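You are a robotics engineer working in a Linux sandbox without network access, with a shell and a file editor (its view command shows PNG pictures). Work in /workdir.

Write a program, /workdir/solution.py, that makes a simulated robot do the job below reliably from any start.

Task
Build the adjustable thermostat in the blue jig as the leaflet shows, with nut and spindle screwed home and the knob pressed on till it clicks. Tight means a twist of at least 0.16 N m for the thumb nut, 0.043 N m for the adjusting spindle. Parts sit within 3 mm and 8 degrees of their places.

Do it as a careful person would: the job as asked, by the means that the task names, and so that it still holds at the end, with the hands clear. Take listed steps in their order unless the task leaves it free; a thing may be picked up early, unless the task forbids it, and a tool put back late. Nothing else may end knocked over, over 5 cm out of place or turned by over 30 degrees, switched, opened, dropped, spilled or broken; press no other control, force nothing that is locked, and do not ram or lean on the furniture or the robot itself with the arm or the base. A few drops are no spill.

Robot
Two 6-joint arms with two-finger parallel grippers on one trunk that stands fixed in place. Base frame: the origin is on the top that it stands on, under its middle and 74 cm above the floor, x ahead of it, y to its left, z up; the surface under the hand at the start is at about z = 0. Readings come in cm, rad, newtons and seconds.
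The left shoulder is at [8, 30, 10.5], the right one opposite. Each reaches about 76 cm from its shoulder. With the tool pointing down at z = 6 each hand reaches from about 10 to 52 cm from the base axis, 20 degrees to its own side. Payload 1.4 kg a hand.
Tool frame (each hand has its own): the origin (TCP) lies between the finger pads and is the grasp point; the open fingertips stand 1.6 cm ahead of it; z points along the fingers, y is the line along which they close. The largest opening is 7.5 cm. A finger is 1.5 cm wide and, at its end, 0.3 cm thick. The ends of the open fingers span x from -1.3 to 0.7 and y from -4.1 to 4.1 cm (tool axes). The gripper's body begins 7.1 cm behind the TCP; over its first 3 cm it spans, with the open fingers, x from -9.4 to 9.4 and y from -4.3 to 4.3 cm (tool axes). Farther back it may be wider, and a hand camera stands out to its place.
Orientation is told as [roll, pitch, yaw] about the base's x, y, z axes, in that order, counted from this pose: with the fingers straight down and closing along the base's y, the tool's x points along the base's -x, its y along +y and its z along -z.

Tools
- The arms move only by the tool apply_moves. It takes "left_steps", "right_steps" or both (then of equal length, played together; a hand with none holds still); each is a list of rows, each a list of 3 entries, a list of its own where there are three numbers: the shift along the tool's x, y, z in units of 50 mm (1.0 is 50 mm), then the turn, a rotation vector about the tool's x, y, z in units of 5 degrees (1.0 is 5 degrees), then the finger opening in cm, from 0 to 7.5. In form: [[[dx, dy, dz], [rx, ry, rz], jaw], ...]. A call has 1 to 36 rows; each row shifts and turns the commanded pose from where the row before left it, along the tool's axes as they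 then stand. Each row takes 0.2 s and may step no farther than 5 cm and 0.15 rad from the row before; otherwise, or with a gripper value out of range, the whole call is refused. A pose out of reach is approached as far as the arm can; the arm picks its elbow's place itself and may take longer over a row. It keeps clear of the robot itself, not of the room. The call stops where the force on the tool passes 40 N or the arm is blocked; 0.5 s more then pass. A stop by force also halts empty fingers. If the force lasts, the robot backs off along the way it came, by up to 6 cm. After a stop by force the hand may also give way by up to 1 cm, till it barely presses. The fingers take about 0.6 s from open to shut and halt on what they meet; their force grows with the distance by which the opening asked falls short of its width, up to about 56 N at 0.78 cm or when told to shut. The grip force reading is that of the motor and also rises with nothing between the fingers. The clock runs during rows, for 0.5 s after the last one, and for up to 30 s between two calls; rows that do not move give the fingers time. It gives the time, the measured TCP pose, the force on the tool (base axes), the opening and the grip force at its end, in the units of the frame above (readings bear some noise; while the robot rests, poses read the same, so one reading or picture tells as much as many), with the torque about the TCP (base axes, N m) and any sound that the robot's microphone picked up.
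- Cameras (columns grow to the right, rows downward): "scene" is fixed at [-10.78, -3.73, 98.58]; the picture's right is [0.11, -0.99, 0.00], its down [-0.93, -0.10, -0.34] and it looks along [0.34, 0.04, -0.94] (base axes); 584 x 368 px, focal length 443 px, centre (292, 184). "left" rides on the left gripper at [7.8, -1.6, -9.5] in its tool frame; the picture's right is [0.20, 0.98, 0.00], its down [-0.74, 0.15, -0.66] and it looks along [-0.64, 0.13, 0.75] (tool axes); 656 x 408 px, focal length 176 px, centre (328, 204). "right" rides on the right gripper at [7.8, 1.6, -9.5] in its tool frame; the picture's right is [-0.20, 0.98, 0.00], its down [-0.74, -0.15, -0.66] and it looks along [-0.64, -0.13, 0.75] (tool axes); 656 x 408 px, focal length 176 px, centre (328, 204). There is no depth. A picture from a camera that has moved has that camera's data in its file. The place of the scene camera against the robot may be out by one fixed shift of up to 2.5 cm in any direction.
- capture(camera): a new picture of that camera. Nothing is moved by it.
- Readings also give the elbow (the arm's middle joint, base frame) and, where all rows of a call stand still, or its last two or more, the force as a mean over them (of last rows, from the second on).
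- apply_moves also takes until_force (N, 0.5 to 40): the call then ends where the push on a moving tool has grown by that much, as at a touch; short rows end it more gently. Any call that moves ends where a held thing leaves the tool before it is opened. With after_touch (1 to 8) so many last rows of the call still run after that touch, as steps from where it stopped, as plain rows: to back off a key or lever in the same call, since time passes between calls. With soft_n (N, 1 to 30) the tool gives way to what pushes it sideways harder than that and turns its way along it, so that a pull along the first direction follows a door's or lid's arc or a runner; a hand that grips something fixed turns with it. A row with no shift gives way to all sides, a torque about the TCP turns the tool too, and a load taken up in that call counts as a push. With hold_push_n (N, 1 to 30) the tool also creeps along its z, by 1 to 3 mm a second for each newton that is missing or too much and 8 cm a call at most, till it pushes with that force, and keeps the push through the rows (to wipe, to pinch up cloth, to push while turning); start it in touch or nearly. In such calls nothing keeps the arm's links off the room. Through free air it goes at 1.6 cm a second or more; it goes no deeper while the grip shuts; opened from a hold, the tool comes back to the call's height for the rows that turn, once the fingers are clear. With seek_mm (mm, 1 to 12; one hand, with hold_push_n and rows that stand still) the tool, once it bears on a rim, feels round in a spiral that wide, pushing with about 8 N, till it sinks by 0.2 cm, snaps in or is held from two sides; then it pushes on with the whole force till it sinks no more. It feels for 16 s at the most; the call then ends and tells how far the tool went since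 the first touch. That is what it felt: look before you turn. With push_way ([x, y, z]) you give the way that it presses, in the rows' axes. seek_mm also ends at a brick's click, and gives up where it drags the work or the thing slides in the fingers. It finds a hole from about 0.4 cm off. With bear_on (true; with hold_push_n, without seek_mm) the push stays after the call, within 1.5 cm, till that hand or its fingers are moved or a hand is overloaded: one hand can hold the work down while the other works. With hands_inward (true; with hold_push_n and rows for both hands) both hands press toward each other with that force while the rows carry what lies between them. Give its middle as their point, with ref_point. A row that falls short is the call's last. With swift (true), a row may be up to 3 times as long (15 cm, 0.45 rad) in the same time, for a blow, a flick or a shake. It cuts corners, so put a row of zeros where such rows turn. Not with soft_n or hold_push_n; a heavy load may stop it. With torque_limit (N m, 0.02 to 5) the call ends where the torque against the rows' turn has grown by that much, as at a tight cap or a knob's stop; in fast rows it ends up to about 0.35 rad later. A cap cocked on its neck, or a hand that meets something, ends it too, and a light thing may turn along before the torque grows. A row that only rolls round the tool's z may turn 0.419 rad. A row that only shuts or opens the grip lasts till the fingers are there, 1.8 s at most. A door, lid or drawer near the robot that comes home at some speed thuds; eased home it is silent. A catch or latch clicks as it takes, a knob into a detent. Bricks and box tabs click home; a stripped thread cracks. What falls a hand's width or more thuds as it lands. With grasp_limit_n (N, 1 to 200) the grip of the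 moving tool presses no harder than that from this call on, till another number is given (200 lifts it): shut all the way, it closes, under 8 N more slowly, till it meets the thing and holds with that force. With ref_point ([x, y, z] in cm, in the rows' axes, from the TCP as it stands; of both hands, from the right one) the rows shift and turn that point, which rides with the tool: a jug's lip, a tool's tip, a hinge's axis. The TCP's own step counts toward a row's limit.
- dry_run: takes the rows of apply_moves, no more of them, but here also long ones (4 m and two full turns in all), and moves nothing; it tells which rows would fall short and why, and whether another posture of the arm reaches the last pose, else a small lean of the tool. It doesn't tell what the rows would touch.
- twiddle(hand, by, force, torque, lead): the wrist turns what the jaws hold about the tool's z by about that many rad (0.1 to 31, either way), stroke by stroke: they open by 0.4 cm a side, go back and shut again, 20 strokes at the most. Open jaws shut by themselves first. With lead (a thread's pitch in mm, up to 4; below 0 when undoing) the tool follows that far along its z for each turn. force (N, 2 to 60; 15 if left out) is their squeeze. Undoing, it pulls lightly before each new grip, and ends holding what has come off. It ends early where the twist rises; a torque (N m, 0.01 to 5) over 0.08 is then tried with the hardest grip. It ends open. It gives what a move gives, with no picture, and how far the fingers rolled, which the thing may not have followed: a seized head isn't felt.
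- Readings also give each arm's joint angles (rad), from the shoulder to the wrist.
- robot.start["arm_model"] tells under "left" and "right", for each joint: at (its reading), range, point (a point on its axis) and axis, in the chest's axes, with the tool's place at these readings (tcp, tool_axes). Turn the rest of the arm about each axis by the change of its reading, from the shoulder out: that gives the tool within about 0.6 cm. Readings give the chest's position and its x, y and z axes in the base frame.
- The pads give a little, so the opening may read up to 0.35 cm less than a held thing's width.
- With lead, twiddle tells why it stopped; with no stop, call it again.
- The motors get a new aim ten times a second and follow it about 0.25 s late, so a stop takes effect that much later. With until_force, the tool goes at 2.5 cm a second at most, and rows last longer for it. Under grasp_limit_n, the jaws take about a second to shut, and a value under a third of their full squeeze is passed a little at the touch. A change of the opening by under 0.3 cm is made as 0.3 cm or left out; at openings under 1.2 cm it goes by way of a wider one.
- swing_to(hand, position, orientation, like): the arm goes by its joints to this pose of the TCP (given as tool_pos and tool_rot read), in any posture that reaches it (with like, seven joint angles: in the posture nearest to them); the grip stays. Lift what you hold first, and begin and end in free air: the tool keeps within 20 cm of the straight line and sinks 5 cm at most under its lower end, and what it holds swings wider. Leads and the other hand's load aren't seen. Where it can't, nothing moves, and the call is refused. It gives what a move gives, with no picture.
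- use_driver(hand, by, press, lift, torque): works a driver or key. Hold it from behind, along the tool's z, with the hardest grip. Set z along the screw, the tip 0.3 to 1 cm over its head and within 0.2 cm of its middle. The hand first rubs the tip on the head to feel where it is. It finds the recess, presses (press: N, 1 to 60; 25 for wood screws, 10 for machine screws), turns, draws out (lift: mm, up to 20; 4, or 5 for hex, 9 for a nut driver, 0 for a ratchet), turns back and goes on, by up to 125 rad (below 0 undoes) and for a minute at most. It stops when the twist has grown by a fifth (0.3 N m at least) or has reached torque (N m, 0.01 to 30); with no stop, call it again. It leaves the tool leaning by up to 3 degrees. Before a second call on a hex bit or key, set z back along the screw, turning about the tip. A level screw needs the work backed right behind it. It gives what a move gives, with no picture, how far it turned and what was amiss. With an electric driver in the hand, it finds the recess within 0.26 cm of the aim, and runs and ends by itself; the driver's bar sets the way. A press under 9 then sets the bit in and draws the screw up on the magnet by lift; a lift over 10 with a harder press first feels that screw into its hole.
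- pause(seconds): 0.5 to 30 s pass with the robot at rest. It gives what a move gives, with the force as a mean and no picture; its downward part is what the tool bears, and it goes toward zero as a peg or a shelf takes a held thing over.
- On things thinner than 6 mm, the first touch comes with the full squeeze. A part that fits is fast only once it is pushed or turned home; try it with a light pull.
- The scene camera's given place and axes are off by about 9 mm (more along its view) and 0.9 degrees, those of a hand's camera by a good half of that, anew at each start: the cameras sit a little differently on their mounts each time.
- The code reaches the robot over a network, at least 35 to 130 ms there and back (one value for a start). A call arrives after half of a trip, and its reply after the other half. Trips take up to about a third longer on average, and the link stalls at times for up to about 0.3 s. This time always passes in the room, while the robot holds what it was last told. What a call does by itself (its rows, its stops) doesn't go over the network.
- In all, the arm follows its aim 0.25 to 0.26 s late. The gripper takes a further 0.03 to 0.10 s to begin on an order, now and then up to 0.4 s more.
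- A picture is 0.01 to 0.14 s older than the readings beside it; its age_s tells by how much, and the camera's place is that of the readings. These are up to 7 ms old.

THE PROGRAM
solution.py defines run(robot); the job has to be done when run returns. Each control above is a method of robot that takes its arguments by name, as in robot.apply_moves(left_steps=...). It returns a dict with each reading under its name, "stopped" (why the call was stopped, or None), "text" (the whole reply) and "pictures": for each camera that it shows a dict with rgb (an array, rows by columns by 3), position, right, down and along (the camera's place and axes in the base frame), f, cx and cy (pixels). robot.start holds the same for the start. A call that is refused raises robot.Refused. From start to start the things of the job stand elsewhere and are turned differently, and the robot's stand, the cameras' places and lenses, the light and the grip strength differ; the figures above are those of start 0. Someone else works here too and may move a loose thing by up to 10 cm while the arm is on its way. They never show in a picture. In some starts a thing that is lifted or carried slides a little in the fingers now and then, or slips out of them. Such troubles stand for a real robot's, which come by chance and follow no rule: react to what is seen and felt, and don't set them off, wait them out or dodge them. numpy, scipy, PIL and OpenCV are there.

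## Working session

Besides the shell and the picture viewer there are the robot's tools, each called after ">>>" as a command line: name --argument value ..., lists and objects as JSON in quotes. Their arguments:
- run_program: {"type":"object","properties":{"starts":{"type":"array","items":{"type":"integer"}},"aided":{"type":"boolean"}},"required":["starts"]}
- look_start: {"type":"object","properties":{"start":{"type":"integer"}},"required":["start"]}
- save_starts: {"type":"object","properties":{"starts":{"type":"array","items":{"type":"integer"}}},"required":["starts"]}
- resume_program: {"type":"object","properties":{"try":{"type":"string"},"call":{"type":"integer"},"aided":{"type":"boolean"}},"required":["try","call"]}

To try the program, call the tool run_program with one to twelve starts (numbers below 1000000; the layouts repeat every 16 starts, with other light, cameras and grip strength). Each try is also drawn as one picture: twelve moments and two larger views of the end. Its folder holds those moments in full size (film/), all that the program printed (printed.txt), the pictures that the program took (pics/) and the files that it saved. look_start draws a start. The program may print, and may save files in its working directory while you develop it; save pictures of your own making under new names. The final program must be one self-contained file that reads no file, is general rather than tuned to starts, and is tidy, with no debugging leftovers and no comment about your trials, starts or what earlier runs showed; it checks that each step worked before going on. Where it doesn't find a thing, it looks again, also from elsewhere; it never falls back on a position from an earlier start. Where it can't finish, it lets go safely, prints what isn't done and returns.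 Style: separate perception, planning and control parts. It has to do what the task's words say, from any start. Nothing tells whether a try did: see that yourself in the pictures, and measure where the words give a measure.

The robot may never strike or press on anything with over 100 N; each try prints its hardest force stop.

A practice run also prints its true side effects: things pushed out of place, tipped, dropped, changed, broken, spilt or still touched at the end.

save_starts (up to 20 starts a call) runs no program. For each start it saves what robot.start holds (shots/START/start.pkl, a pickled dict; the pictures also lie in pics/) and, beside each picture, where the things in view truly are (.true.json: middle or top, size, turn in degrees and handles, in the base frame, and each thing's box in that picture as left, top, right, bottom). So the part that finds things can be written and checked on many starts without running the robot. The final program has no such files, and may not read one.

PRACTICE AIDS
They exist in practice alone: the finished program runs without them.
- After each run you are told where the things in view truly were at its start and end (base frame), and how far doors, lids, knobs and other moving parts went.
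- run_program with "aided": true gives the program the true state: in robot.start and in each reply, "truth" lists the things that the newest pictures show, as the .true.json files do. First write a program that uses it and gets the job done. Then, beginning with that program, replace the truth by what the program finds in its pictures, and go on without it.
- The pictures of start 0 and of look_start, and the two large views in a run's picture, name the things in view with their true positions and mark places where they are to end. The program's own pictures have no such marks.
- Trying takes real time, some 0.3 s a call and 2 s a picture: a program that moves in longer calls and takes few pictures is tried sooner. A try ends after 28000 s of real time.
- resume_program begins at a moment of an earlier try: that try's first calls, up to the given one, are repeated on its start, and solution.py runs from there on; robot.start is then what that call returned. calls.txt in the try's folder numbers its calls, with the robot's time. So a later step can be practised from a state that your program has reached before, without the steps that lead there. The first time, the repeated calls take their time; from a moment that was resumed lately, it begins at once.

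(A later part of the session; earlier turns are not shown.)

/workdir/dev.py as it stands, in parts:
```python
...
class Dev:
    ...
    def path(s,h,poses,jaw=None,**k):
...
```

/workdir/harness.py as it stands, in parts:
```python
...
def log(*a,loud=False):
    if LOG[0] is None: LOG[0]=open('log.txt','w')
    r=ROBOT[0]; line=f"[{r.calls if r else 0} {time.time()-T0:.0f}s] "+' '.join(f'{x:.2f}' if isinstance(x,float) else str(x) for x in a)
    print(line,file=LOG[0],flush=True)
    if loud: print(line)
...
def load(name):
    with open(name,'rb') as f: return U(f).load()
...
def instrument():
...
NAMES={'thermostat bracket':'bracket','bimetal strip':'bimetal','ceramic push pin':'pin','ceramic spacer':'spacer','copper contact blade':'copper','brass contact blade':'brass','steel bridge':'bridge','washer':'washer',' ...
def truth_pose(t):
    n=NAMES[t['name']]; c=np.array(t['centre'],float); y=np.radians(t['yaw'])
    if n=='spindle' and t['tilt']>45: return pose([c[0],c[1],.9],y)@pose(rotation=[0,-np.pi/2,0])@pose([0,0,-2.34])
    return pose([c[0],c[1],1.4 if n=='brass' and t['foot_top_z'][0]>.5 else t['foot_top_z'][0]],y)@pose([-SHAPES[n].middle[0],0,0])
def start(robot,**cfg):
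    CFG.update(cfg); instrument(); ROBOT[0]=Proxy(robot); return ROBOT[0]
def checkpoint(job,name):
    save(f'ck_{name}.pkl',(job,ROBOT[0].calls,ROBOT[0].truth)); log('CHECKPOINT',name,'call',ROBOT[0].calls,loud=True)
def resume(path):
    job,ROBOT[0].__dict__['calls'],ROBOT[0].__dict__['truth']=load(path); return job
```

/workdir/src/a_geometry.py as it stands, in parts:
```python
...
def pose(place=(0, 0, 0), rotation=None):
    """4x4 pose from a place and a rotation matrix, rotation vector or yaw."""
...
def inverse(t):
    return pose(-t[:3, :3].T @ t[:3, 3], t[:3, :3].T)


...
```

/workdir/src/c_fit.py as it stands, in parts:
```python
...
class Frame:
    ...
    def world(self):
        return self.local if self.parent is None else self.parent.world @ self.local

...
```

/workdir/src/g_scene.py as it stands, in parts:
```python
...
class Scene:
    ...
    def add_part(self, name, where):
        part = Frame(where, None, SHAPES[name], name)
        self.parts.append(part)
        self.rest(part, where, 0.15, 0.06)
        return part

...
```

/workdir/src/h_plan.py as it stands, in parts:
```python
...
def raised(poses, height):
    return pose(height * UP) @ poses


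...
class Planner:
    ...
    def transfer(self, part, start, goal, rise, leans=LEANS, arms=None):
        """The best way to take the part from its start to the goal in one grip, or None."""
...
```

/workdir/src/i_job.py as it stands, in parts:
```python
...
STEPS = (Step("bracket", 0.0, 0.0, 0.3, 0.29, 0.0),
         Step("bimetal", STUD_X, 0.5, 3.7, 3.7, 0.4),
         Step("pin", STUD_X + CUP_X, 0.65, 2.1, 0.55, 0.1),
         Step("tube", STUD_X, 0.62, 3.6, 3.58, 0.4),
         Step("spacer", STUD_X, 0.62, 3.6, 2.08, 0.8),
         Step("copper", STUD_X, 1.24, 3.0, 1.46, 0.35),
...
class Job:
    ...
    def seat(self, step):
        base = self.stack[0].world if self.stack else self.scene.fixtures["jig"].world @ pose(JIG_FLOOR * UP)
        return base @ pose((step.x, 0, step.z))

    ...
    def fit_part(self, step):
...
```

```bash
cd /workdir && cat harness.py solution.py; cat runs/011_start5/log.txt; ls runs/011_start5 runs/011_start5/dbg
```

```text
"""Development only: logging, overlays, checkpoints."""
import sys,os,pickle,time,json,glob,traceback
sys.path[:0]=['/workdir/src','/workdir']
import i_job
from i_job import *
np.set_printoptions(precision=2,suppress=True,linewidth=200)
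T0=time.time()
class Proxy:
    def __init__(s,robot,calls=0): s.__dict__.update(robot=robot,calls=calls,start=robot.start,Refused=robot.Refused,truth={},last=robot.start); s.note(robot.start)
    def note(s,r):
        tr=r.get('truth') or []
        if isinstance(tr,dict): tr=tr.get('things',[])
        s.now=tr
        for t in tr:
            k=(t['name'],)+(tuple(np.round(t['centre'][:2])) if 'spacer' in t['name'] else ()); s.truth[k]=t
    def __getattr__(s,name):
        f=getattr(s.robot,name)
        def g(**k):
            s.calls+=1; r=f(**k); s.note(r)
            if 'time' in r: s.last=r
            if r.get('stopped'): log('STOP',name,r['stopped'])
            return r
        return g
ROBOT=[None]; LOG=[None]
def log(*a,loud=False):
    if LOG[0] is None: LOG[0]=open('log.txt','w')
    r=ROBOT[0]; line=f"[{r.calls if r else 0} {time.time()-T0:.0f}s] "+' '.join(f'{x:.2f}' if isinstance(x,float) else str(x) for x in a)
    print(line,file=LOG[0],flush=True)
    if loud: print(line)
SH={**{k:v for k,v in SHAPES.items()},'f0':FINGERS[0],'f1':FINGERS[1]}; SHID={id(v):k for k,v in SH.items()}
class P(pickle.Pickler):
    def persistent_id(s,o):
        if isinstance(o,Proxy): return 'robot'
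        if isinstance(o,Shape): return SHID.get(id(o))
class U(pickle.Unpickler):
    def persistent_load(s,k): return ROBOT[0] if k=='robot' else SH[k]
def save(name,o):
    with open(name,'wb') as f: P(f).dump(o)
def load(name):
    with open(name,'rb') as f: return U(f).load()
def overlay(c,focus=None,s=3,half=(75,60),dots=True):
    v=c.view; im=cv2.resize(v.rgb[:,:,::-1].astype('u1'),None,fx=s,fy=s,interpolation=cv2.INTER_CUBIC)
    if dots:
      for p,o,k,cl,u in zip(c.pixels,c.offsets,c.contrast,c.clear,c.usable):
        if not u: continue
        col=(0,255,0) if (abs(o)<.8 and k>9) else (0,0,255)
        if not cl: col=(255,255,0) if col[1] else (255,0,255)
        cv2.circle(im,tuple(int(x) for x in ((p+.5)*s*16-8)),9,col,-1,cv2.LINE_AA,4)
    if focus is not None:
        x,y=np.clip(v.project(focus)[0],half,v.size-half).astype(int); im=im[(y-half[1])*s:(y+half[1])*s,(x-half[0])*s:(x+half[0])*s]
    return np.ascontiguousarray(im[::-1,::-1])
FOCUS=[None]; N=[0]
def wrap_method(cls,name,after=None,before=None):
    f=getattr(cls,name)
    def g(self,*a,**k):
        if before: before(self,*a,**k)
        t=time.time(); r=f(self,*a,**k)
        if after: after(self,r,time.time()-t,*a,**k)
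        return r
    setattr(cls,name,g)
def sig(b,f): return np.sqrt(np.diag(b.of(f)))*[10,10,10,1e3,1e3,1e3]
MM=np.array([10,10,10,1e3,1e3,1e3])
def after_fit(s,fit,dt,views,*a,**k):
    N[0]+=1; p=FOCUS[0]; os.makedirs('dbg',exist_ok=True)
    ims=[overlay(c,p.middle,4) if p else overlay(c,None,2) for c in fit.contours]
    im=np.hstack(ims); cv2.putText(im,f'{N[0]} {p.name if p else ""}',(4,16),0,.6,(0,255,255),1); cv2.imwrite(f'dbg/{N[0]:04d}.jpg',im,[1,88])
    txt=' '.join(f'{b.name[:5]}={fit.match(b):.2f}/{fit.seen(b):.0f}' for b in ([p] if p else [])+list(s.fixtures.values()) if fit.seen(b))
    hands=' '.join(a.side[0]+str((fit.moved[a.hand]*MM).round(1)) for a in s.rig.arms if a.hand in fit.moved)
    log(f'  look{N[0]} {dt:.1f}s',txt,hands,*(['part',(fit.moved[p]*MM).round(1),'sig',sig(s.belief,p).round(1)] if p in fit.moved else []))
def before_fit(s,views,*a,**k):
    if CFG.get('keep'):
        os.makedirs('dbg',exist_ok=True)
        for v in views: v.__dict__.pop('tints',None); v.rgb=v.rgb.astype('u1')
        save(f'dbg/{N[0]+1:04d}.pkl',(s,views,FOCUS[0]))
        for v in views: v.rgb=v.rgb.astype('f4')
CFG={}
def instrument():
    wrap_method(Scene,'fit',after_fit,before_fit)
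    wrap_method(Scene,'fit_fingers',lambda s,r,dt,arm:log('fingers',arm.side,arm.gap,r,arm.camera.local[:3,3],sig(s.belief,arm.camera).round(1)))
    st={}
    wrap_method(Arm,'settle',lambda s,r,dt,frame,goal,tol,*a:log('  settle',r,ROBOT[0].calls-st['n'],st['m'].round(1),'->',(miss_of(frame,goal)*MM).round(1)),lambda s,frame,goal,*a:st.update(n=ROBOT[0].calls,m=miss_of(frame,goal)*MM))
    wrap_method(Arm,'shut',lambda s,r,dt,f:log('shut',s.gap,ROBOT[0].last[s.side+'_grasp_force']))
    wrap_method(Planner,'route',lambda s,r,dt,arm,goal:log('route',arm.side,len(r),f'{dt:.1f}s',arm.hand_pose(goal)[:3,3].round(1)))
    wrap_method(Planner,'viewpoint',lambda s,r,dt,arm,target,*a,**k:log('viewpoint',arm.side,f'{dt:.1f}s',target,None if r is None else (arm.hand_pose(r)@arm.camera.local)[:3,3]-target))
    def tr(s,r,dt,part,start,*a,**k):
        log('transfer',part.name,start[:3,3],f'{dt:.1f}s',*([None] if r is None else [r.merit,r.arm.side,'contact',carry(r.hold,[0,0,TIP]),'toolz',(start@r.hold)[:3,2],'toolx',(start@r.hold)[:3,0],(r.goal@r.hold)[:3,0]]))
    wrap_method(Planner,'transfer',tr)
    wrap_method(Job,'pick',None,lambda s,part,*a,**k:FOCUS.__setitem__(0,part))
NAMES={'thermostat bracket':'bracket','bimetal strip':'bimetal','ceramic push pin':'pin','ceramic spacer':'spacer','copper contact blade':'copper','brass contact blade':'brass','steel bridge':'bridge','washer':'washer','red stop ring':'ring','thumb nut':'nut','adjusting spindle':'spindle','black knob':'knob','square ceramic tube':'tube'}
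def truth_pose(t):
    n=NAMES[t['name']]; c=np.array(t['centre'],float); y=np.radians(t['yaw'])
    if n=='spindle' and t['tilt']>45: return pose([c[0],c[1],.9],y)@pose(rotation=[0,-np.pi/2,0])@pose([0,0,-2.34])
    return pose([c[0],c[1],1.4 if n=='brass' and t['foot_top_z'][0]>.5 else t['foot_top_z'][0]],y)@pose([-SHAPES[n].middle[0],0,0])
def start(robot,**cfg):
    CFG.update(cfg); instrument(); ROBOT[0]=Proxy(robot); return ROBOT[0]
def checkpoint(job,name):
    save(f'ck_{name}.pkl',(job,ROBOT[0].calls,ROBOT[0].truth)); log('CHECKPOINT',name,'call',ROBOT[0].calls,loud=True)
def resume(path):
    job,ROBOT[0].__dict__['calls'],ROBOT[0].__dict__['truth']=load(path); return job
import sys; sys.path.insert(0,'/workdir')
from harness import *
def run(robot):
    robot=start(robot,keep=True); job=Job(robot)
    first=job.set_up(); log({k:(f.place,np.degrees(yaw_of(f.world)).round(1)) for k,f in job.scene.fixtures.items()},loud=True)
    stills=job.survey(); log({k:(f.place,np.degrees(yaw_of(f.world)).round(1)) for k,f in job.scene.fixtures.items()},loud=True)
    for a in job.rig.arms: job.park(a); log(a.side,a.faults.local*np.r_[[1e3]*12,10,10,10,1e3,1e3,1e3])
    scene=robot.capture(camera='scene')['pictures']['scene']
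    for s in first+stills: s.__dict__.pop('tints',None); s.rgb=s.rgb.astype('u1')
    save('stills.pkl',(first,stills,scene,robot.truth,robot.now))
    checkpoint(job,'survey')
[3 3s] fingers left 7.49 0.95 [ 7.77 -1.72 -9.17] [0.6 0.3 0.2 2.5 3.8 2.1]
[5 4s] fingers left 3.01 0.69 [ 7.75 -1.78 -9.16] [0.3 0.2 0.2 2.3 2.1 1.2]
[7 5s] fingers left 0.00 0.83 [ 7.77 -1.73 -9.17] [0.2 0.2 0.2 2.2 1.3 1. ]
[10 9s] fingers right 7.49 0.96 [ 8.6   1.62 -9.99] [0.6 0.3 0.2 2.9 3.9 2.2]
[12 10s] fingers right 3.04 0.74 [  8.58   1.68 -10.  ] [0.3 0.3 0.2 2.6 2.3 1.3]
[14 11s] fingers right 0.00 0.92 [  8.59   1.62 -10.01] [0.2 0.3 0.2 2.4 1.4 1.2]
[20 17s]   look1 0.4s jig=0.99/308 board=0.96/543 rack=0.91/254 l[  2.1   2.3   0.5 -36.1  34.2 -14.9] r[  2.4   1.3  -1.5 -17.7   3.6   2.7]
[20 17s] {'jig': (array([27.21,  0.87,  0.  ]), np.float64(-90.2)), 'board': (array([ 31.13, -19.18,  -0.  ]), np.float64(-90.3)), 'rack': (array([31.86, 20.9 , -0.  ]), np.float64(-90.2))}
[21 17s] route right 1 0.3s [ 42.9 -30.   27.4]
[23 19s] viewpoint left 0.2s [24.  2.  0.] [-8.37  6.18 16.52]
[24 19s] route left 1 0.1s [21.4 14.4  7.8]
[26 20s]   look2 0.1s jig=0.93/242 rack=0.90/151 l[ 0.2  3.9 -0.5 -8.4  8.4 -9.6]
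[27 21s] viewpoint left 0.3s [40.  6.  0.] [-8.25  5.14 16.43]
[28 21s] route left 1 0.1s [42.7 12.2 11.4]
[30 23s]   look3 0.1s rack=0.84/104 l[-1.1 -2.5 -3.5  3.3 -8.  -9.8]
[31 23s] viewpoint left 0.3s [40. 22.  0.] [ 0.48 -3.33 18.81]
[32 23s] route left 1 0.1s [45.8 27.9 12.9]
[34 26s]   look4 0.1s rack=0.93/152 l[ 1.9  0.5 -1.1  2.   6.6  1.1]
[35 26s] viewpoint left 0.3s [26. 18.  0.] [ 5.96  4.08 17.67]
[36 26s] route left 1 0.1s [33.5 28.2  7.3]
[38 28s]   look5 0.1s rack=0.97/420 l[-1.1 -0.3  1.1 -4.9 12.4 -5.5]
[39 28s] viewpoint left 0.3s [28. 34.  0.] [-1.14 -2.72 18.88]
[40 28s] route left 1 0.1s [35.8 36.5 12.5]
[42 30s]   look6 0.1s rack=0.96/46 l[ 0.3  0.3  0.3 -1.9  1.1  1.1]
[43 30s] viewpoint left 0.3s [12. 14.  0.] [-8.33 -5.54 16.21]
[44 31s] route left 1 0.1s [10.8  1.7  9.1]
[46 33s]   look7 0.1s jig=0.90/153 board=0.89/64 rack=0.79/202 l[ 1.2  0.3 -0.2 -7.4  1.3  0.8]
[47 34s] route left 1 0.2s [42.8 30.1 26.6]
[49 36s] viewpoint right 0.2s [24. -2.  0.] [-7.74  1.73 18.38]
[50 36s] route right 1 0.1s [25.1  7.7 12.5]
[52 39s]   look8 0.2s jig=0.99/320 board=0.94/72 rack=0.83/203 r[ 6.1 -7.5  5.  36.9  7.8 -1.2]
[53 39s] viewpoint right 0.3s [40. -6.  0.] [-7.18  5.4  17.1 ]
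[54 39s] route right 1 0.1s [44.2  2.6 11. ]
[56 41s]   look9 0.1s rack=0.97/69 r[-0.4 -1.3  0.2  0.5  1.5 -0.3]
[57 41s] viewpoint right 0.3s [ 40. -22.   0.] [-1.17  4.09 18.67]
[58 41s] route right 3 0.1s [ 49.4 -16.9  10.7]
[60 44s]   look10 0.1s board=0.86/184 r[ 0.2 -0.3 -0.4 -0.1 -2.2 -1.5]
[60 44s] viewpoint right 0.2s [ 26. -18.   0.] None
[61 44s] viewpoint right 0.4s [ 28. -34.   0.] [ 1.03  3.2  18.87]
[62 45s] route right 1 0.1s [ 35.  -25.5   8.3]
[64 46s]   look11 0.2s jig=0.98/171 board=0.76/353 rack=0.68/258 r[-0.9 -0.8  0.3 -2.2 -0.7  1.4]
[65 47s] viewpoint right 0.4s [ 12. -14.   0.] [ 4.32 -0.77 18.73]
[66 47s] route right 1 0.1s [17.3 -5.3  9.4]
[68 49s]   look12 0.2s jig=0.90/63 board=0.98/176 rack=0.84/61 r[-0.1 -0.2  0.   2.7  0.1  3.4]
[68 49s] {'jig': (array([26.6 ,  0.98,  0.  ]), np.float64(-89.8)), 'board': (array([ 30.65, -19.04,  -0.  ]), np.float64(-89.9)), 'rack': (array([31.1 , 21.04, -0.  ]), np.float64(-89.9))}
[68 49s] left [ -2.54  20.49  -1.48  47.16   5.69  21.88   0.    -0.55  -0.87   9.99  10.86  10.38   0.82   0.25  -0.75   5.26 -14.67   0.08]
[69 49s] route right 1 0.2s [ 42.5 -30.   27.1]
[70 52s] right [ -2.19   9.86  10.9    9.56 -10.01  -6.55   0.     0.44   0.79  12.82  11.1   10.04  -0.06  -1.22   0.98  -5.21 -26.65  -0.07]
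[71 52s] CHECKPOINT survey call 71
runs/011_start5:
calls.txt
ck_survey.pkl
dbg
film
film.png
log.txt
pics
printed.txt
solution.py
stills.pkl

runs/011_start5/dbg:
0001.jpg
0001.pkl
0002.jpg
0002.pkl
0003.jpg
0003.pkl
0004.jpg
0004.pkl
0005.jpg
0005.pkl
0006.jpg
0006.pkl
0007.jpg
0007.pkl
0008.jpg
0008.pkl
0009.jpg
0009.pkl
0010.jpg
0010.pkl
0011.jpg
0011.pkl
0012.jpg
0012.pkl
```

```bash
cd /workdir && cat vw.py; cat runs/011_start7/log.txt | grep -v -e route -e viewpoint; ./vw.py o1 0.5 3 runs/011_start5/dbg/00{02,04,05,07,08,11}.jpg
```

```text
#!/usr/bin/env python3
"""vw.py out scale cols [rot] files...  (file[:x0,y0,x1,y1])"""
import sys,cv2,numpy as np
out,scale,cols=sys.argv[1],float(sys.argv[2]),int(sys.argv[3]); fs=sys.argv[4:]
rot=fs[0]=='rot'
if rot: fs=fs[1:]
ims=[]
for f in fs:
    c=None
    if ':' in f: f,c=f.split(':'); c=list(map(int,c.split(',')))
    im=cv2.imread(f)
    if c: im=im[c[1]:c[3],c[0]:c[2]]
    if rot: im=im[::-1,::-1]
    im=cv2.resize(im,None,fx=scale,fy=scale,interpolation=cv2.INTER_CUBIC)
    cv2.putText(im,f.split('/')[-1][:-4],(4,14),0,0.5,(0,255,255),1)
    ims.append(im)
H=max(i.shape[0] for i in ims);W=max(i.shape[1] for i in ims)
ims=[np.pad(i,((0,H-i.shape[0]),(0,W-i.shape[1]),(0,0))) for i in ims]
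while len(ims)%cols: ims.append(np.zeros_like(ims[0]))
cv2.imwrite('/workdir/v/'+out+'.png',np.vstack([np.hstack(ims[i:i+cols]) for i in range(0,len(ims),cols)]))
[3 3s] fingers left 7.50 0.94 [ 7.52 -1.07 -9.3 ] [0.6 0.2 0.2 2.4 4.1 2. ]
[5 4s] fingers left 3.01 0.67 [ 7.51 -1.11 -9.29] [0.3 0.2 0.2 2.1 2.5 1.3]
[7 5s] fingers left 0.00 0.83 [ 7.52 -1.06 -9.31] [0.2 0.2 0.2 2.  1.4 1.1]
[10 8s] fingers right 7.50 0.95 [ 7.42  1.93 -9.31] [0.6 0.2 0.2 2.5 4.2 2.1]
[12 9s] fingers right 3.01 0.67 [ 7.43  1.89 -9.3 ] [0.2 0.2 0.2 2.2 1.7 1.1]
[14 10s] fingers right 0.00 0.90 [ 7.42  1.9  -9.31] [0.1 0.2 0.2 2.1 1.2 1. ]
[20 16s]   look1 0.4s jig=0.97/142 board=0.95/387 rack=0.78/329 l[  2.4  -2.4  -5.   11.7 -24.3  -6.4] r[ -6.2  -5.5  -6.1  26.5 -70.6  80.8]
[20 16s] {'jig': (array([22.51,  1.08,  0.  ]), np.float64(-89.5)), 'board': (array([ 26.69, -18.9 ,  -0.  ]), np.float64(-89.4)), 'rack': (array([26.84, 21.2 , -0.  ]), np.float64(-89.3))}
[26 21s]   look2 0.1s rack=0.86/270 l[-2.8 -2.9  5.7 -4.8 11.2  3.8]
[30 23s]   look3 0.1s rack=0.74/117 l[-0.8  0.9 -0.5  0.4 -0.2  6.6]
[34 25s]   look4 0.1s rack=0.81/373 l[-0.9 -0.1 -0.5  1.  11.9 -6.3]
[38 27s]   look5 0.0s  l[0. 0. 0. 0. 0. 0.]
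[42 30s]   look6 0.2s jig=0.90/186 board=0.79/177 rack=0.65/351 l[ 0.1  0.6 -0.  -3.2 -4.   6.3]
[49 38s]   look7 0.2s jig=0.85/54 board=0.95/392 rack=0.91/121 r[-15.1  -2.8   1.3  20.   17.7  -3.2]
[53 40s]   look8 0.1s jig=0.79/113 board=0.96/459 r[-0.8 -1.2  0.8  5.8  5.  -2. ]
[57 43s]   look9 0.1s jig=0.96/113 board=0.94/398 rack=1.00/16 r[-0.8  0.4  1.2 -1.6  2.8 -1. ]
[61 45s]   look10 0.1s jig=0.99/156 board=0.93/194 r[-0.4  0.1  0.1  2.9  0.7  1.3]
[65 48s]   look11 0.1s jig=0.97/36 board=0.99/337 r[ 0.6  0.4 -0.6  9.1  5.2 -1.1]
[65 48s] {'jig': (array([23.55,  1.39,  0.  ]), np.float64(-89.2)), 'board': (array([ 27.84, -18.59,  -0.  ]), np.float64(-89.2)), 'rack': (array([27.77, 21.51, -0.  ]), np.float64(-89.1))}
[65 48s] left [-23.69  17.68 -11.37 -16.65 -16.16 -10.79   0.     0.54  -0.02  11.93  10.57  10.33   0.44   2.03   0.35   2.14 -23.07   0.76]
[67 51s] right [  9.81  -1.99   2.56 -67.21  -7.37  88.06   0.    -0.06  -1.18   7.92   9.96  10.09  -1.26  -1.62   0.18  -3.19 -10.91   0.31]
[68 51s] CHECKPOINT survey call 68
```

View /workdir/v/o1.png

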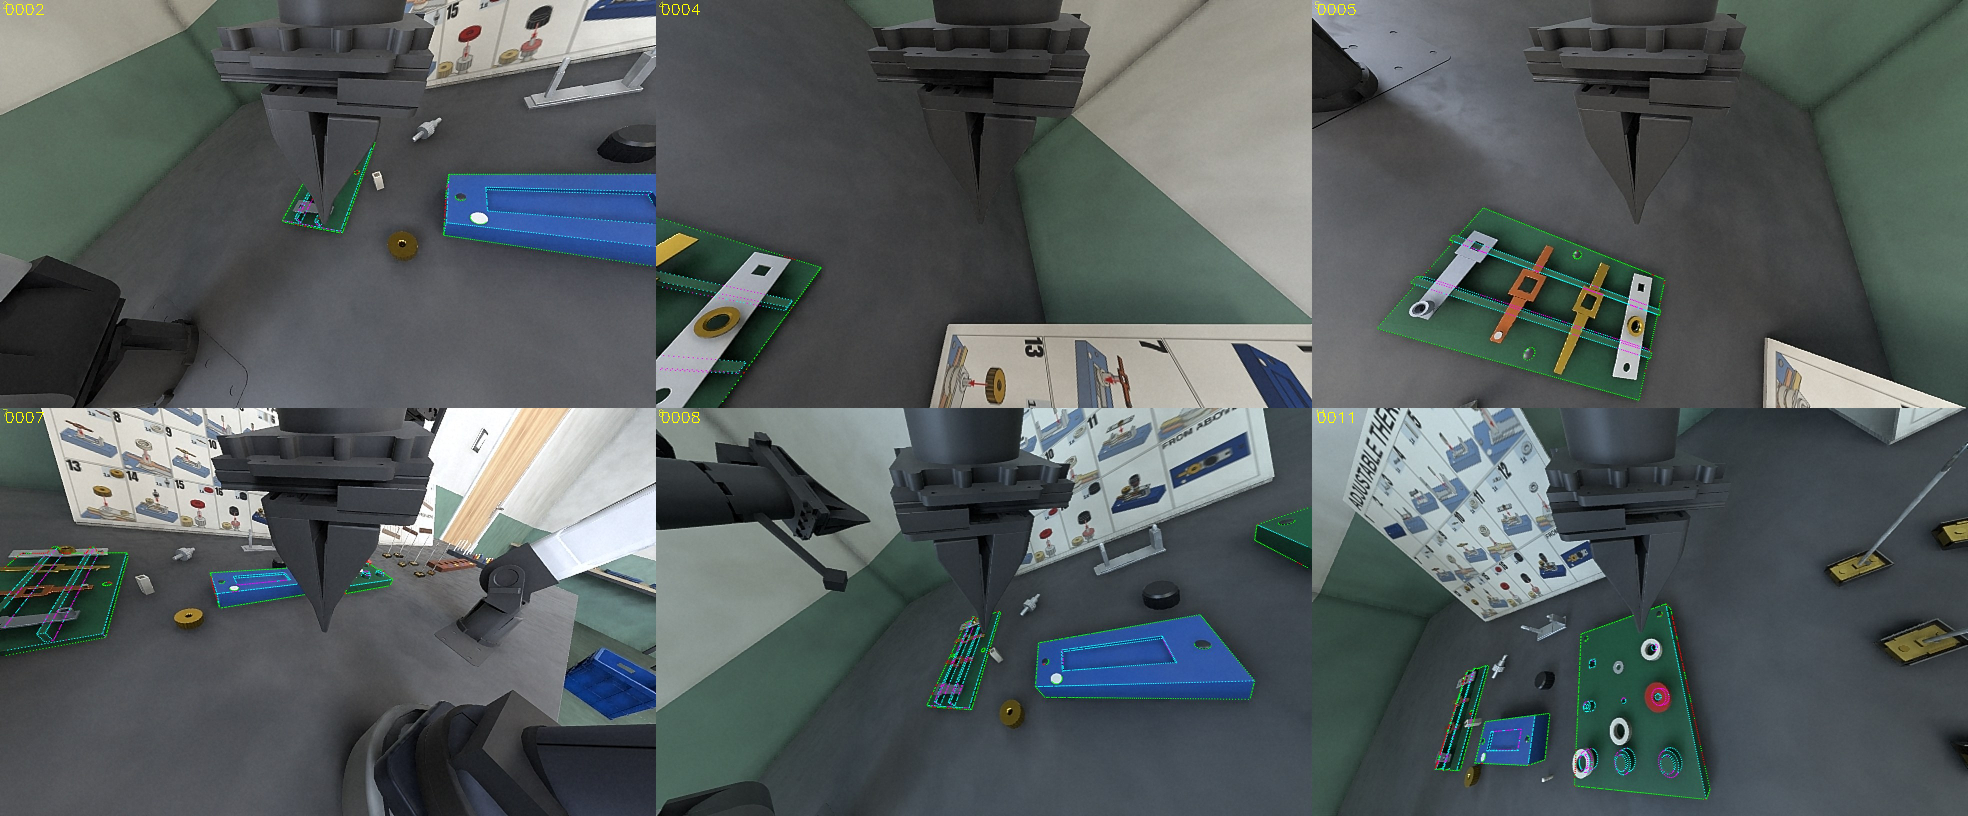

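View /workdir/start0/pics/000_scene.png

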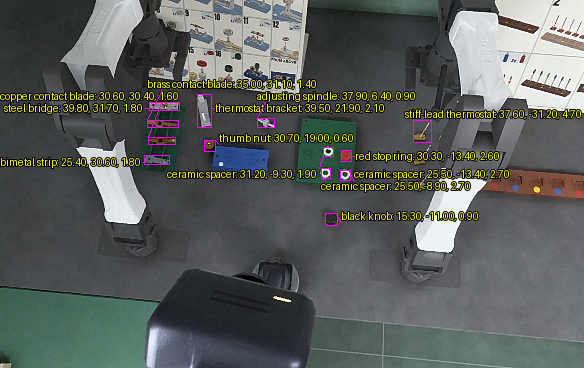

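```bash
cd /workdir && cat > t1.py <<'E'
from harness import *
import harness
instrument(); harness.LOG[0]=sys.stdout
job,calls,truth=load('runs/011_start5/ck_survey.pkl')
for k,t in truth.items(): print(k,t['centre'],t.get('yaw'),t.get('tilt'),t.get('foot_top_z'),t.get('size'))
print(list(truth.values())[0])
E
python3 t1.py; tail -30 runs/011_start5/printed.txt
```

```text
('thermostat bracket',) [43.5, -3.5, 2.1] -86.0 0 [0.0, 4.2] [7.4, 2.2, 4.2]
('bimetal strip',) [25.2, 20.7, 1.8] -91.0 0 [1.4, 2.1] [5.5, 1.8, 0.7]
('ceramic spacer', np.float64(26.0), np.float64(-15.0)) [25.5, -14.6, 2.7] -90.0 0 [2.4, 3.0] [2.2, 2.2, 0.6]
('copper contact blade',) [29.8, 21.0, 1.6] -90.0 0 [1.4, 1.8] [6.5, 1.8, 0.4]
('ceramic spacer', np.float64(28.0), np.float64(-19.0)) [27.8, -18.7, 1.9] -96.0 0 [1.6, 2.2] [2.2, 2.2, 0.6]
('brass contact blade',) [34.4, 20.9, 1.4] -92.0 0 [1.1, 1.6] [7.4, 1.8, 0.4]
('ceramic spacer', np.float64(35.0), np.float64(-23.0)) [34.8, -23.2, 1.9] -52.0 0 [1.6, 2.2] [2.2, 2.2, 0.6]
('steel bridge',) [38.5, 21.3, 1.8] -84.0 0 [1.4, 2.1] [7.0, 1.8, 0.7]
('washer',) [33.9, -18.7, 1.7] -76.0 0 [1.6, 1.8] [1.4, 1.4, 0.2]
('red stop ring',) [30.3, -23.4, 2.6] -90.0 0 [2.4, 2.8] [2.4, 2.4, 0.4]
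('thumb nut',) [22.9, 10.3, 0.6] 13.0 0 [0.0, 1.2] [2.4, 2.4, 1.2]
('adjusting spindle',) [39.3, 9.8, 0.9] -35.0 90 [0.0, 1.8] [1.8, 1.8, 4.7]
('black knob',) [34.6, -4.3, 0.9] 62.0 0 [0.0, 1.7] [2.6, 2.6, 1.7]
('stiff-lead thermostat',) [37.6, -41.2, 4.7] -84.0 0 [0.0, 9.4] [3.0, 1.8, 9.4]
('thermostat leaflet',) [60.8, 1.8, 13.3] -96.0 0 [0.0, 26.5] [42.0, 19.3, 26.5]
('sleeving leaflet',) [57.9, -70.0, 13.3] -90.0 0 [0.0, 26.5] [42.0, 19.3, 26.5]
('ceramic push pin',) [23.4, -7.0, 0.7] -73.0 0 [0.0, 1.3] [0.4, 0.4, 1.3]
('square ceramic tube',) [30.2, 14.0, 1.0] 121.0 0 [0.0, 2.1] [0.9, 0.9, 2.1]
{'name': 'thermostat bracket', 'centre': [43.5, -3.5, 2.1], 'size': [7.4, 2.2, 4.2], 'yaw': -86.0, 'tilt': 0, 'foot_top_z': [0.0, 4.2]}
[20 17s] {'jig': (array([27.21,  0.87,  0.  ]), np.float64(-90.2)), 'board': (array([ 31.13, -19.18,  -0.  ]), np.float64(-90.3)), 'rack': (array([31.86, 20.9 , -0.  ]), np.float64(-90.2))}
[68 49s] {'jig': (array([26.6 ,  0.98,  0.  ]), np.float64(-89.8)), 'board': (array([ 30.65, -19.04,  -0.  ]), np.float64(-89.9)), 'rack': (array([31.1 , 21.04, -0.  ]), np.float64(-89.9))}
[71 52s] CHECKPOINT survey call 71
```

```bash
cd /workdir && cat >> harness.py <<'E'
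def add_truth_parts(job,truth):
    jig=job.scene.fixtures['jig']; p=jig.place
    true=np.array([27.5 if p[0]>25 else 22.5,np.round((p[1]-1)/5)*5+1,0]); fix=jig.world@inverse(pose(true,-np.pi/2))
    for t in truth.values():
        if t['name'] in NAMES:
            part=job.scene.add_part(NAMES[t['name']],fix@truth_pose(t))
    return fix
E
cat > t1.py <<'E'
from harness import *
import harness
instrument(); harness.LOG[0]=sys.stdout
job,calls,truth=load('runs/011_start5/ck_survey.pkl')
add_truth_parts(job,truth)
self=job
for step in STEPS:
    part = next(part for part in self.scene.parts if part.name == step.name and part not in self.stack)
    way = self.planner.transfer(part, part.world, raised(self.seat(step), step.release), step.clear + 1.0 - step.release)
    part.put(self.seat(step)); self.stack.append(part)
E
python3 t1.py
```

```text
[0 0s] transfer bracket [42.62 -3.45  0.  ] 0.1s 2.05 right contact [3.18 0.   1.4 ] toolz [ 0. -0. -1.] toolx [ 0.07 -1.    0.  ] [ 0. -1.  0.]
[0 1s] transfer bimetal [24.25 22.52  1.4 ] 0.4s 1.61 left contact [ 2.02 -0.   -0.24] toolz [ 0. -0. -1.] toolx [ 0.01  1.   -0.  ] [-0.  1. -0.]
[0 1s] transfer pin [22.53 -7.03  0.  ] 0.4s 1.87 right contact [-0.06  0.1   0.67] toolz [ 0. -0. -1.] toolx [-0.68 -0.73 -0.  ] [ 0. -1.  0.]
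[0 1s] transfer tube [29.25 13.99  0.  ] 0.1s 2.02 left contact [-0.12 -0.    1.05] toolz [ 0. -0. -1.] toolx [-0.52  0.86 -0.  ] [-1. -0. -0.]
[0 1s] transfer spacer [ 24.66 -14.62   2.4 ] 0.0s 2.10 right contact [-0.08  0.08  0.09] toolz [ 0. -0. -1.] toolx [-0.7  -0.71 -0.  ] [ 0.97 -0.26  0.  ]
[0 1s] transfer copper [28.82 21.24  1.4 ] 0.1s 2.11 left contact [ 0.42 -0.   -0.22] toolz [ 0. -0. -1.] toolx [-0.  1. -0.] [-0.  1. -0.]
[0 1s] transfer spacer [ 26.98 -18.72   1.6 ] 0.1s 1.94 right contact [-0.06  0.1   0.09] toolz [ 0. -0. -1.] toolx [-0.91 -0.41 -0.  ] [ 0.97 -0.26  0.  ]
[0 1s] transfer brass [33.44 21.61  1.4 ] 0.1s 2.08 left contact [ 0.77 -0.   -0.22] toolz [ 0. -0. -1.] toolx [ 0.03  1.   -0.  ] [-0.  1. -0.]
[0 1s] transfer spacer [ 33.99 -23.19   1.6 ] 0.1s 1.94 right contact [0.06 0.1  0.09] toolz [ 0. -0. -1.] toolx [-0.99 -0.14 -0.  ] [ 0.97 -0.26  0.  ]
[0 2s] transfer bridge [37.25 23.81  1.4 ] 0.3s 2.04 left contact [ 2.92  0.   -0.2 ] toolz [ 0. -0. -1.] toolx [-0.11  0.99 -0.  ] [-0.  1. -0.]
[0 2s] transfer washer [ 33.08 -18.69   1.6 ] 0.2s 1.78 right contact [-0.03  0.12 -0.01] toolz [ 0. -0. -1.] toolx [-0.87 -0.49 -0.  ] [ 0.97 -0.26  0.  ]
[0 2s] transfer nut [21.96 10.27  0.  ] 0.0s 2.16 left contact [-0.  -0.   0.2] toolz [ 0. -0. -1.] toolx [-0.68  0.73 -0.  ] [-0.71  0.7  -0.  ]
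[0 2s] transfer spindle [40.29  8.49  0.9 ] 0.0s None
[0 2s] transfer ring [ 29.49 -23.41   2.4 ] 0.0s 2.06 right contact [-0.09  0.34  0.06] toolz [ 0.16  0.04 -0.99] toolx [-0.95 -0.26 -0.17] [-0.49 -0.86 -0.17]
[0 2s] transfer knob [33.72 -4.29  0.  ] 0.1s 2.05 left contact [-0.15 -0.26  0.34] toolz [ 0.09 -0.14 -0.99] toolx [-0.53  0.83 -0.17] [-0.5   0.85 -0.17]
```

```bash
cd /workdir && tail -3 runs/011_start5/calls.txt && cat > solution.py <<'E'
import sys; sys.path.insert(0,'/workdir')
from harness import *
def run(robot):
    robot=start(robot,keep=True); job=resume('/workdir/runs/011_start5/ck_survey.pkl')
    add_truth_parts(job,robot.truth)
    try:
        for k,step in enumerate(STEPS[:4]):
            job.fit_part(step); checkpoint(job,str(k))
    except Exception: log(traceback.format_exc(),loud=True)
E
```

```text
69 91.2 s dry_run
70 98.2 s apply_moves
71 98.3 s capture
```

>>> resume_program --try "011_start5" --call 71 --aided true

```text
start 5: the program ran to its end; ended at 703 s after 580 calls; force stops 0; side effects: none; picture: runs/012_start5/film.png
truly, at the start (base frame, cm): thermostat bracket middle [43.5, -3.5, 2.1], turned -86.0 degrees; bimetal strip middle [25.2, 20.7, 1.8], turned -91.0 degrees; ceramic spacer middle [25.5, -14.6, 2.7], turned -90.0 degrees; copper contact blade middle [29.8, 21.0, 1.6], turned -90.0 degrees; ceramic spacer middle [27.8, -18.7, 1.9], turned -96.0 degrees; brass contact blade middle [34.4, 20.9, 1.4], turned -92.0 degrees; ceramic spacer middle [34.8, -23.2, 1.9], turned -52.0 degrees; steel bridge middle [38.5, 21.3, 1.8], turned -84.0 degrees; washer middle [33.9, -18.7, 1.7], turned -76.0 degrees; red stop ring middle [30.3, -23.4, 2.6], turned -90.0 degrees; thumb nut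 middle [22.9, 10.3, 0.6], turned 13.0 degrees; adjusting spindle middle [39.3, 9.8, 0.9], turned -35.0 degrees; black knob middle [34.6, -4.3, 0.9], turned 62.0 degrees; stiff-lead thermostat middle [37.6, -41.2, 4.7], turned -84.0 degrees; stiff-lead thermostat middle [31.4, -41.1, 4.7], turned -77.0 degrees; stiff-lead thermostat middle [37.6, -47.3, 4.7], turned -103.0 degrees
truly, at the end (base frame, cm): thermostat bracket middle [27.5, 1.0, 4.0], turned -90.0 degrees; bimetal strip middle [27.5, 1.2, 2.8], turned -89.0 degrees; ceramic push pin middle [27.6, -1.1, 3.2], turned -29.0 degrees; square ceramic tube middle [27.5, 3.1, 3.6], turned 180.0 degrees; ceramic spacer middle [25.5, -14.6, 2.7], turned -90.0 degrees; copper contact blade middle [29.8, 21.0, 1.6], turned -90.0 degrees; ceramic spacer middle [27.8, -18.7, 1.9], turned -96.0 degrees; brass contact blade middle [34.4, 20.9, 1.4], turned -92.0 degrees; ceramic spacer middle [34.8, -23.2, 1.9], turned -52.0 degrees; steel bridge middle [38.5, 21.3, 1.8], turned -84.0 degrees; washer middle [33.9, -18.7, 1.7], turned -76.0 degrees; red stop ring middle [30.3, -23.4, 2.6], turned -90.0 degrees; thumb nut middle [22.9, 10.3, 0.6], turned 13.0 degrees; adjusting spindle middle [39.3, 9.8, 0.9], turned -35.0 degrees; black knob middle [34.6, -4.3, 0.9], turned 62.0 degrees; thermostat leaflet middle [60.8, 1.8, 13.3], turned -96.0 degrees
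[121 76s] CHECKPOINT 0 call 121
[330 248s] CHECKPOINT 1 call 330
[483 390s] CHECKPOINT 2 call 483
[651 570s] CHECKPOINT 3 call 651
```

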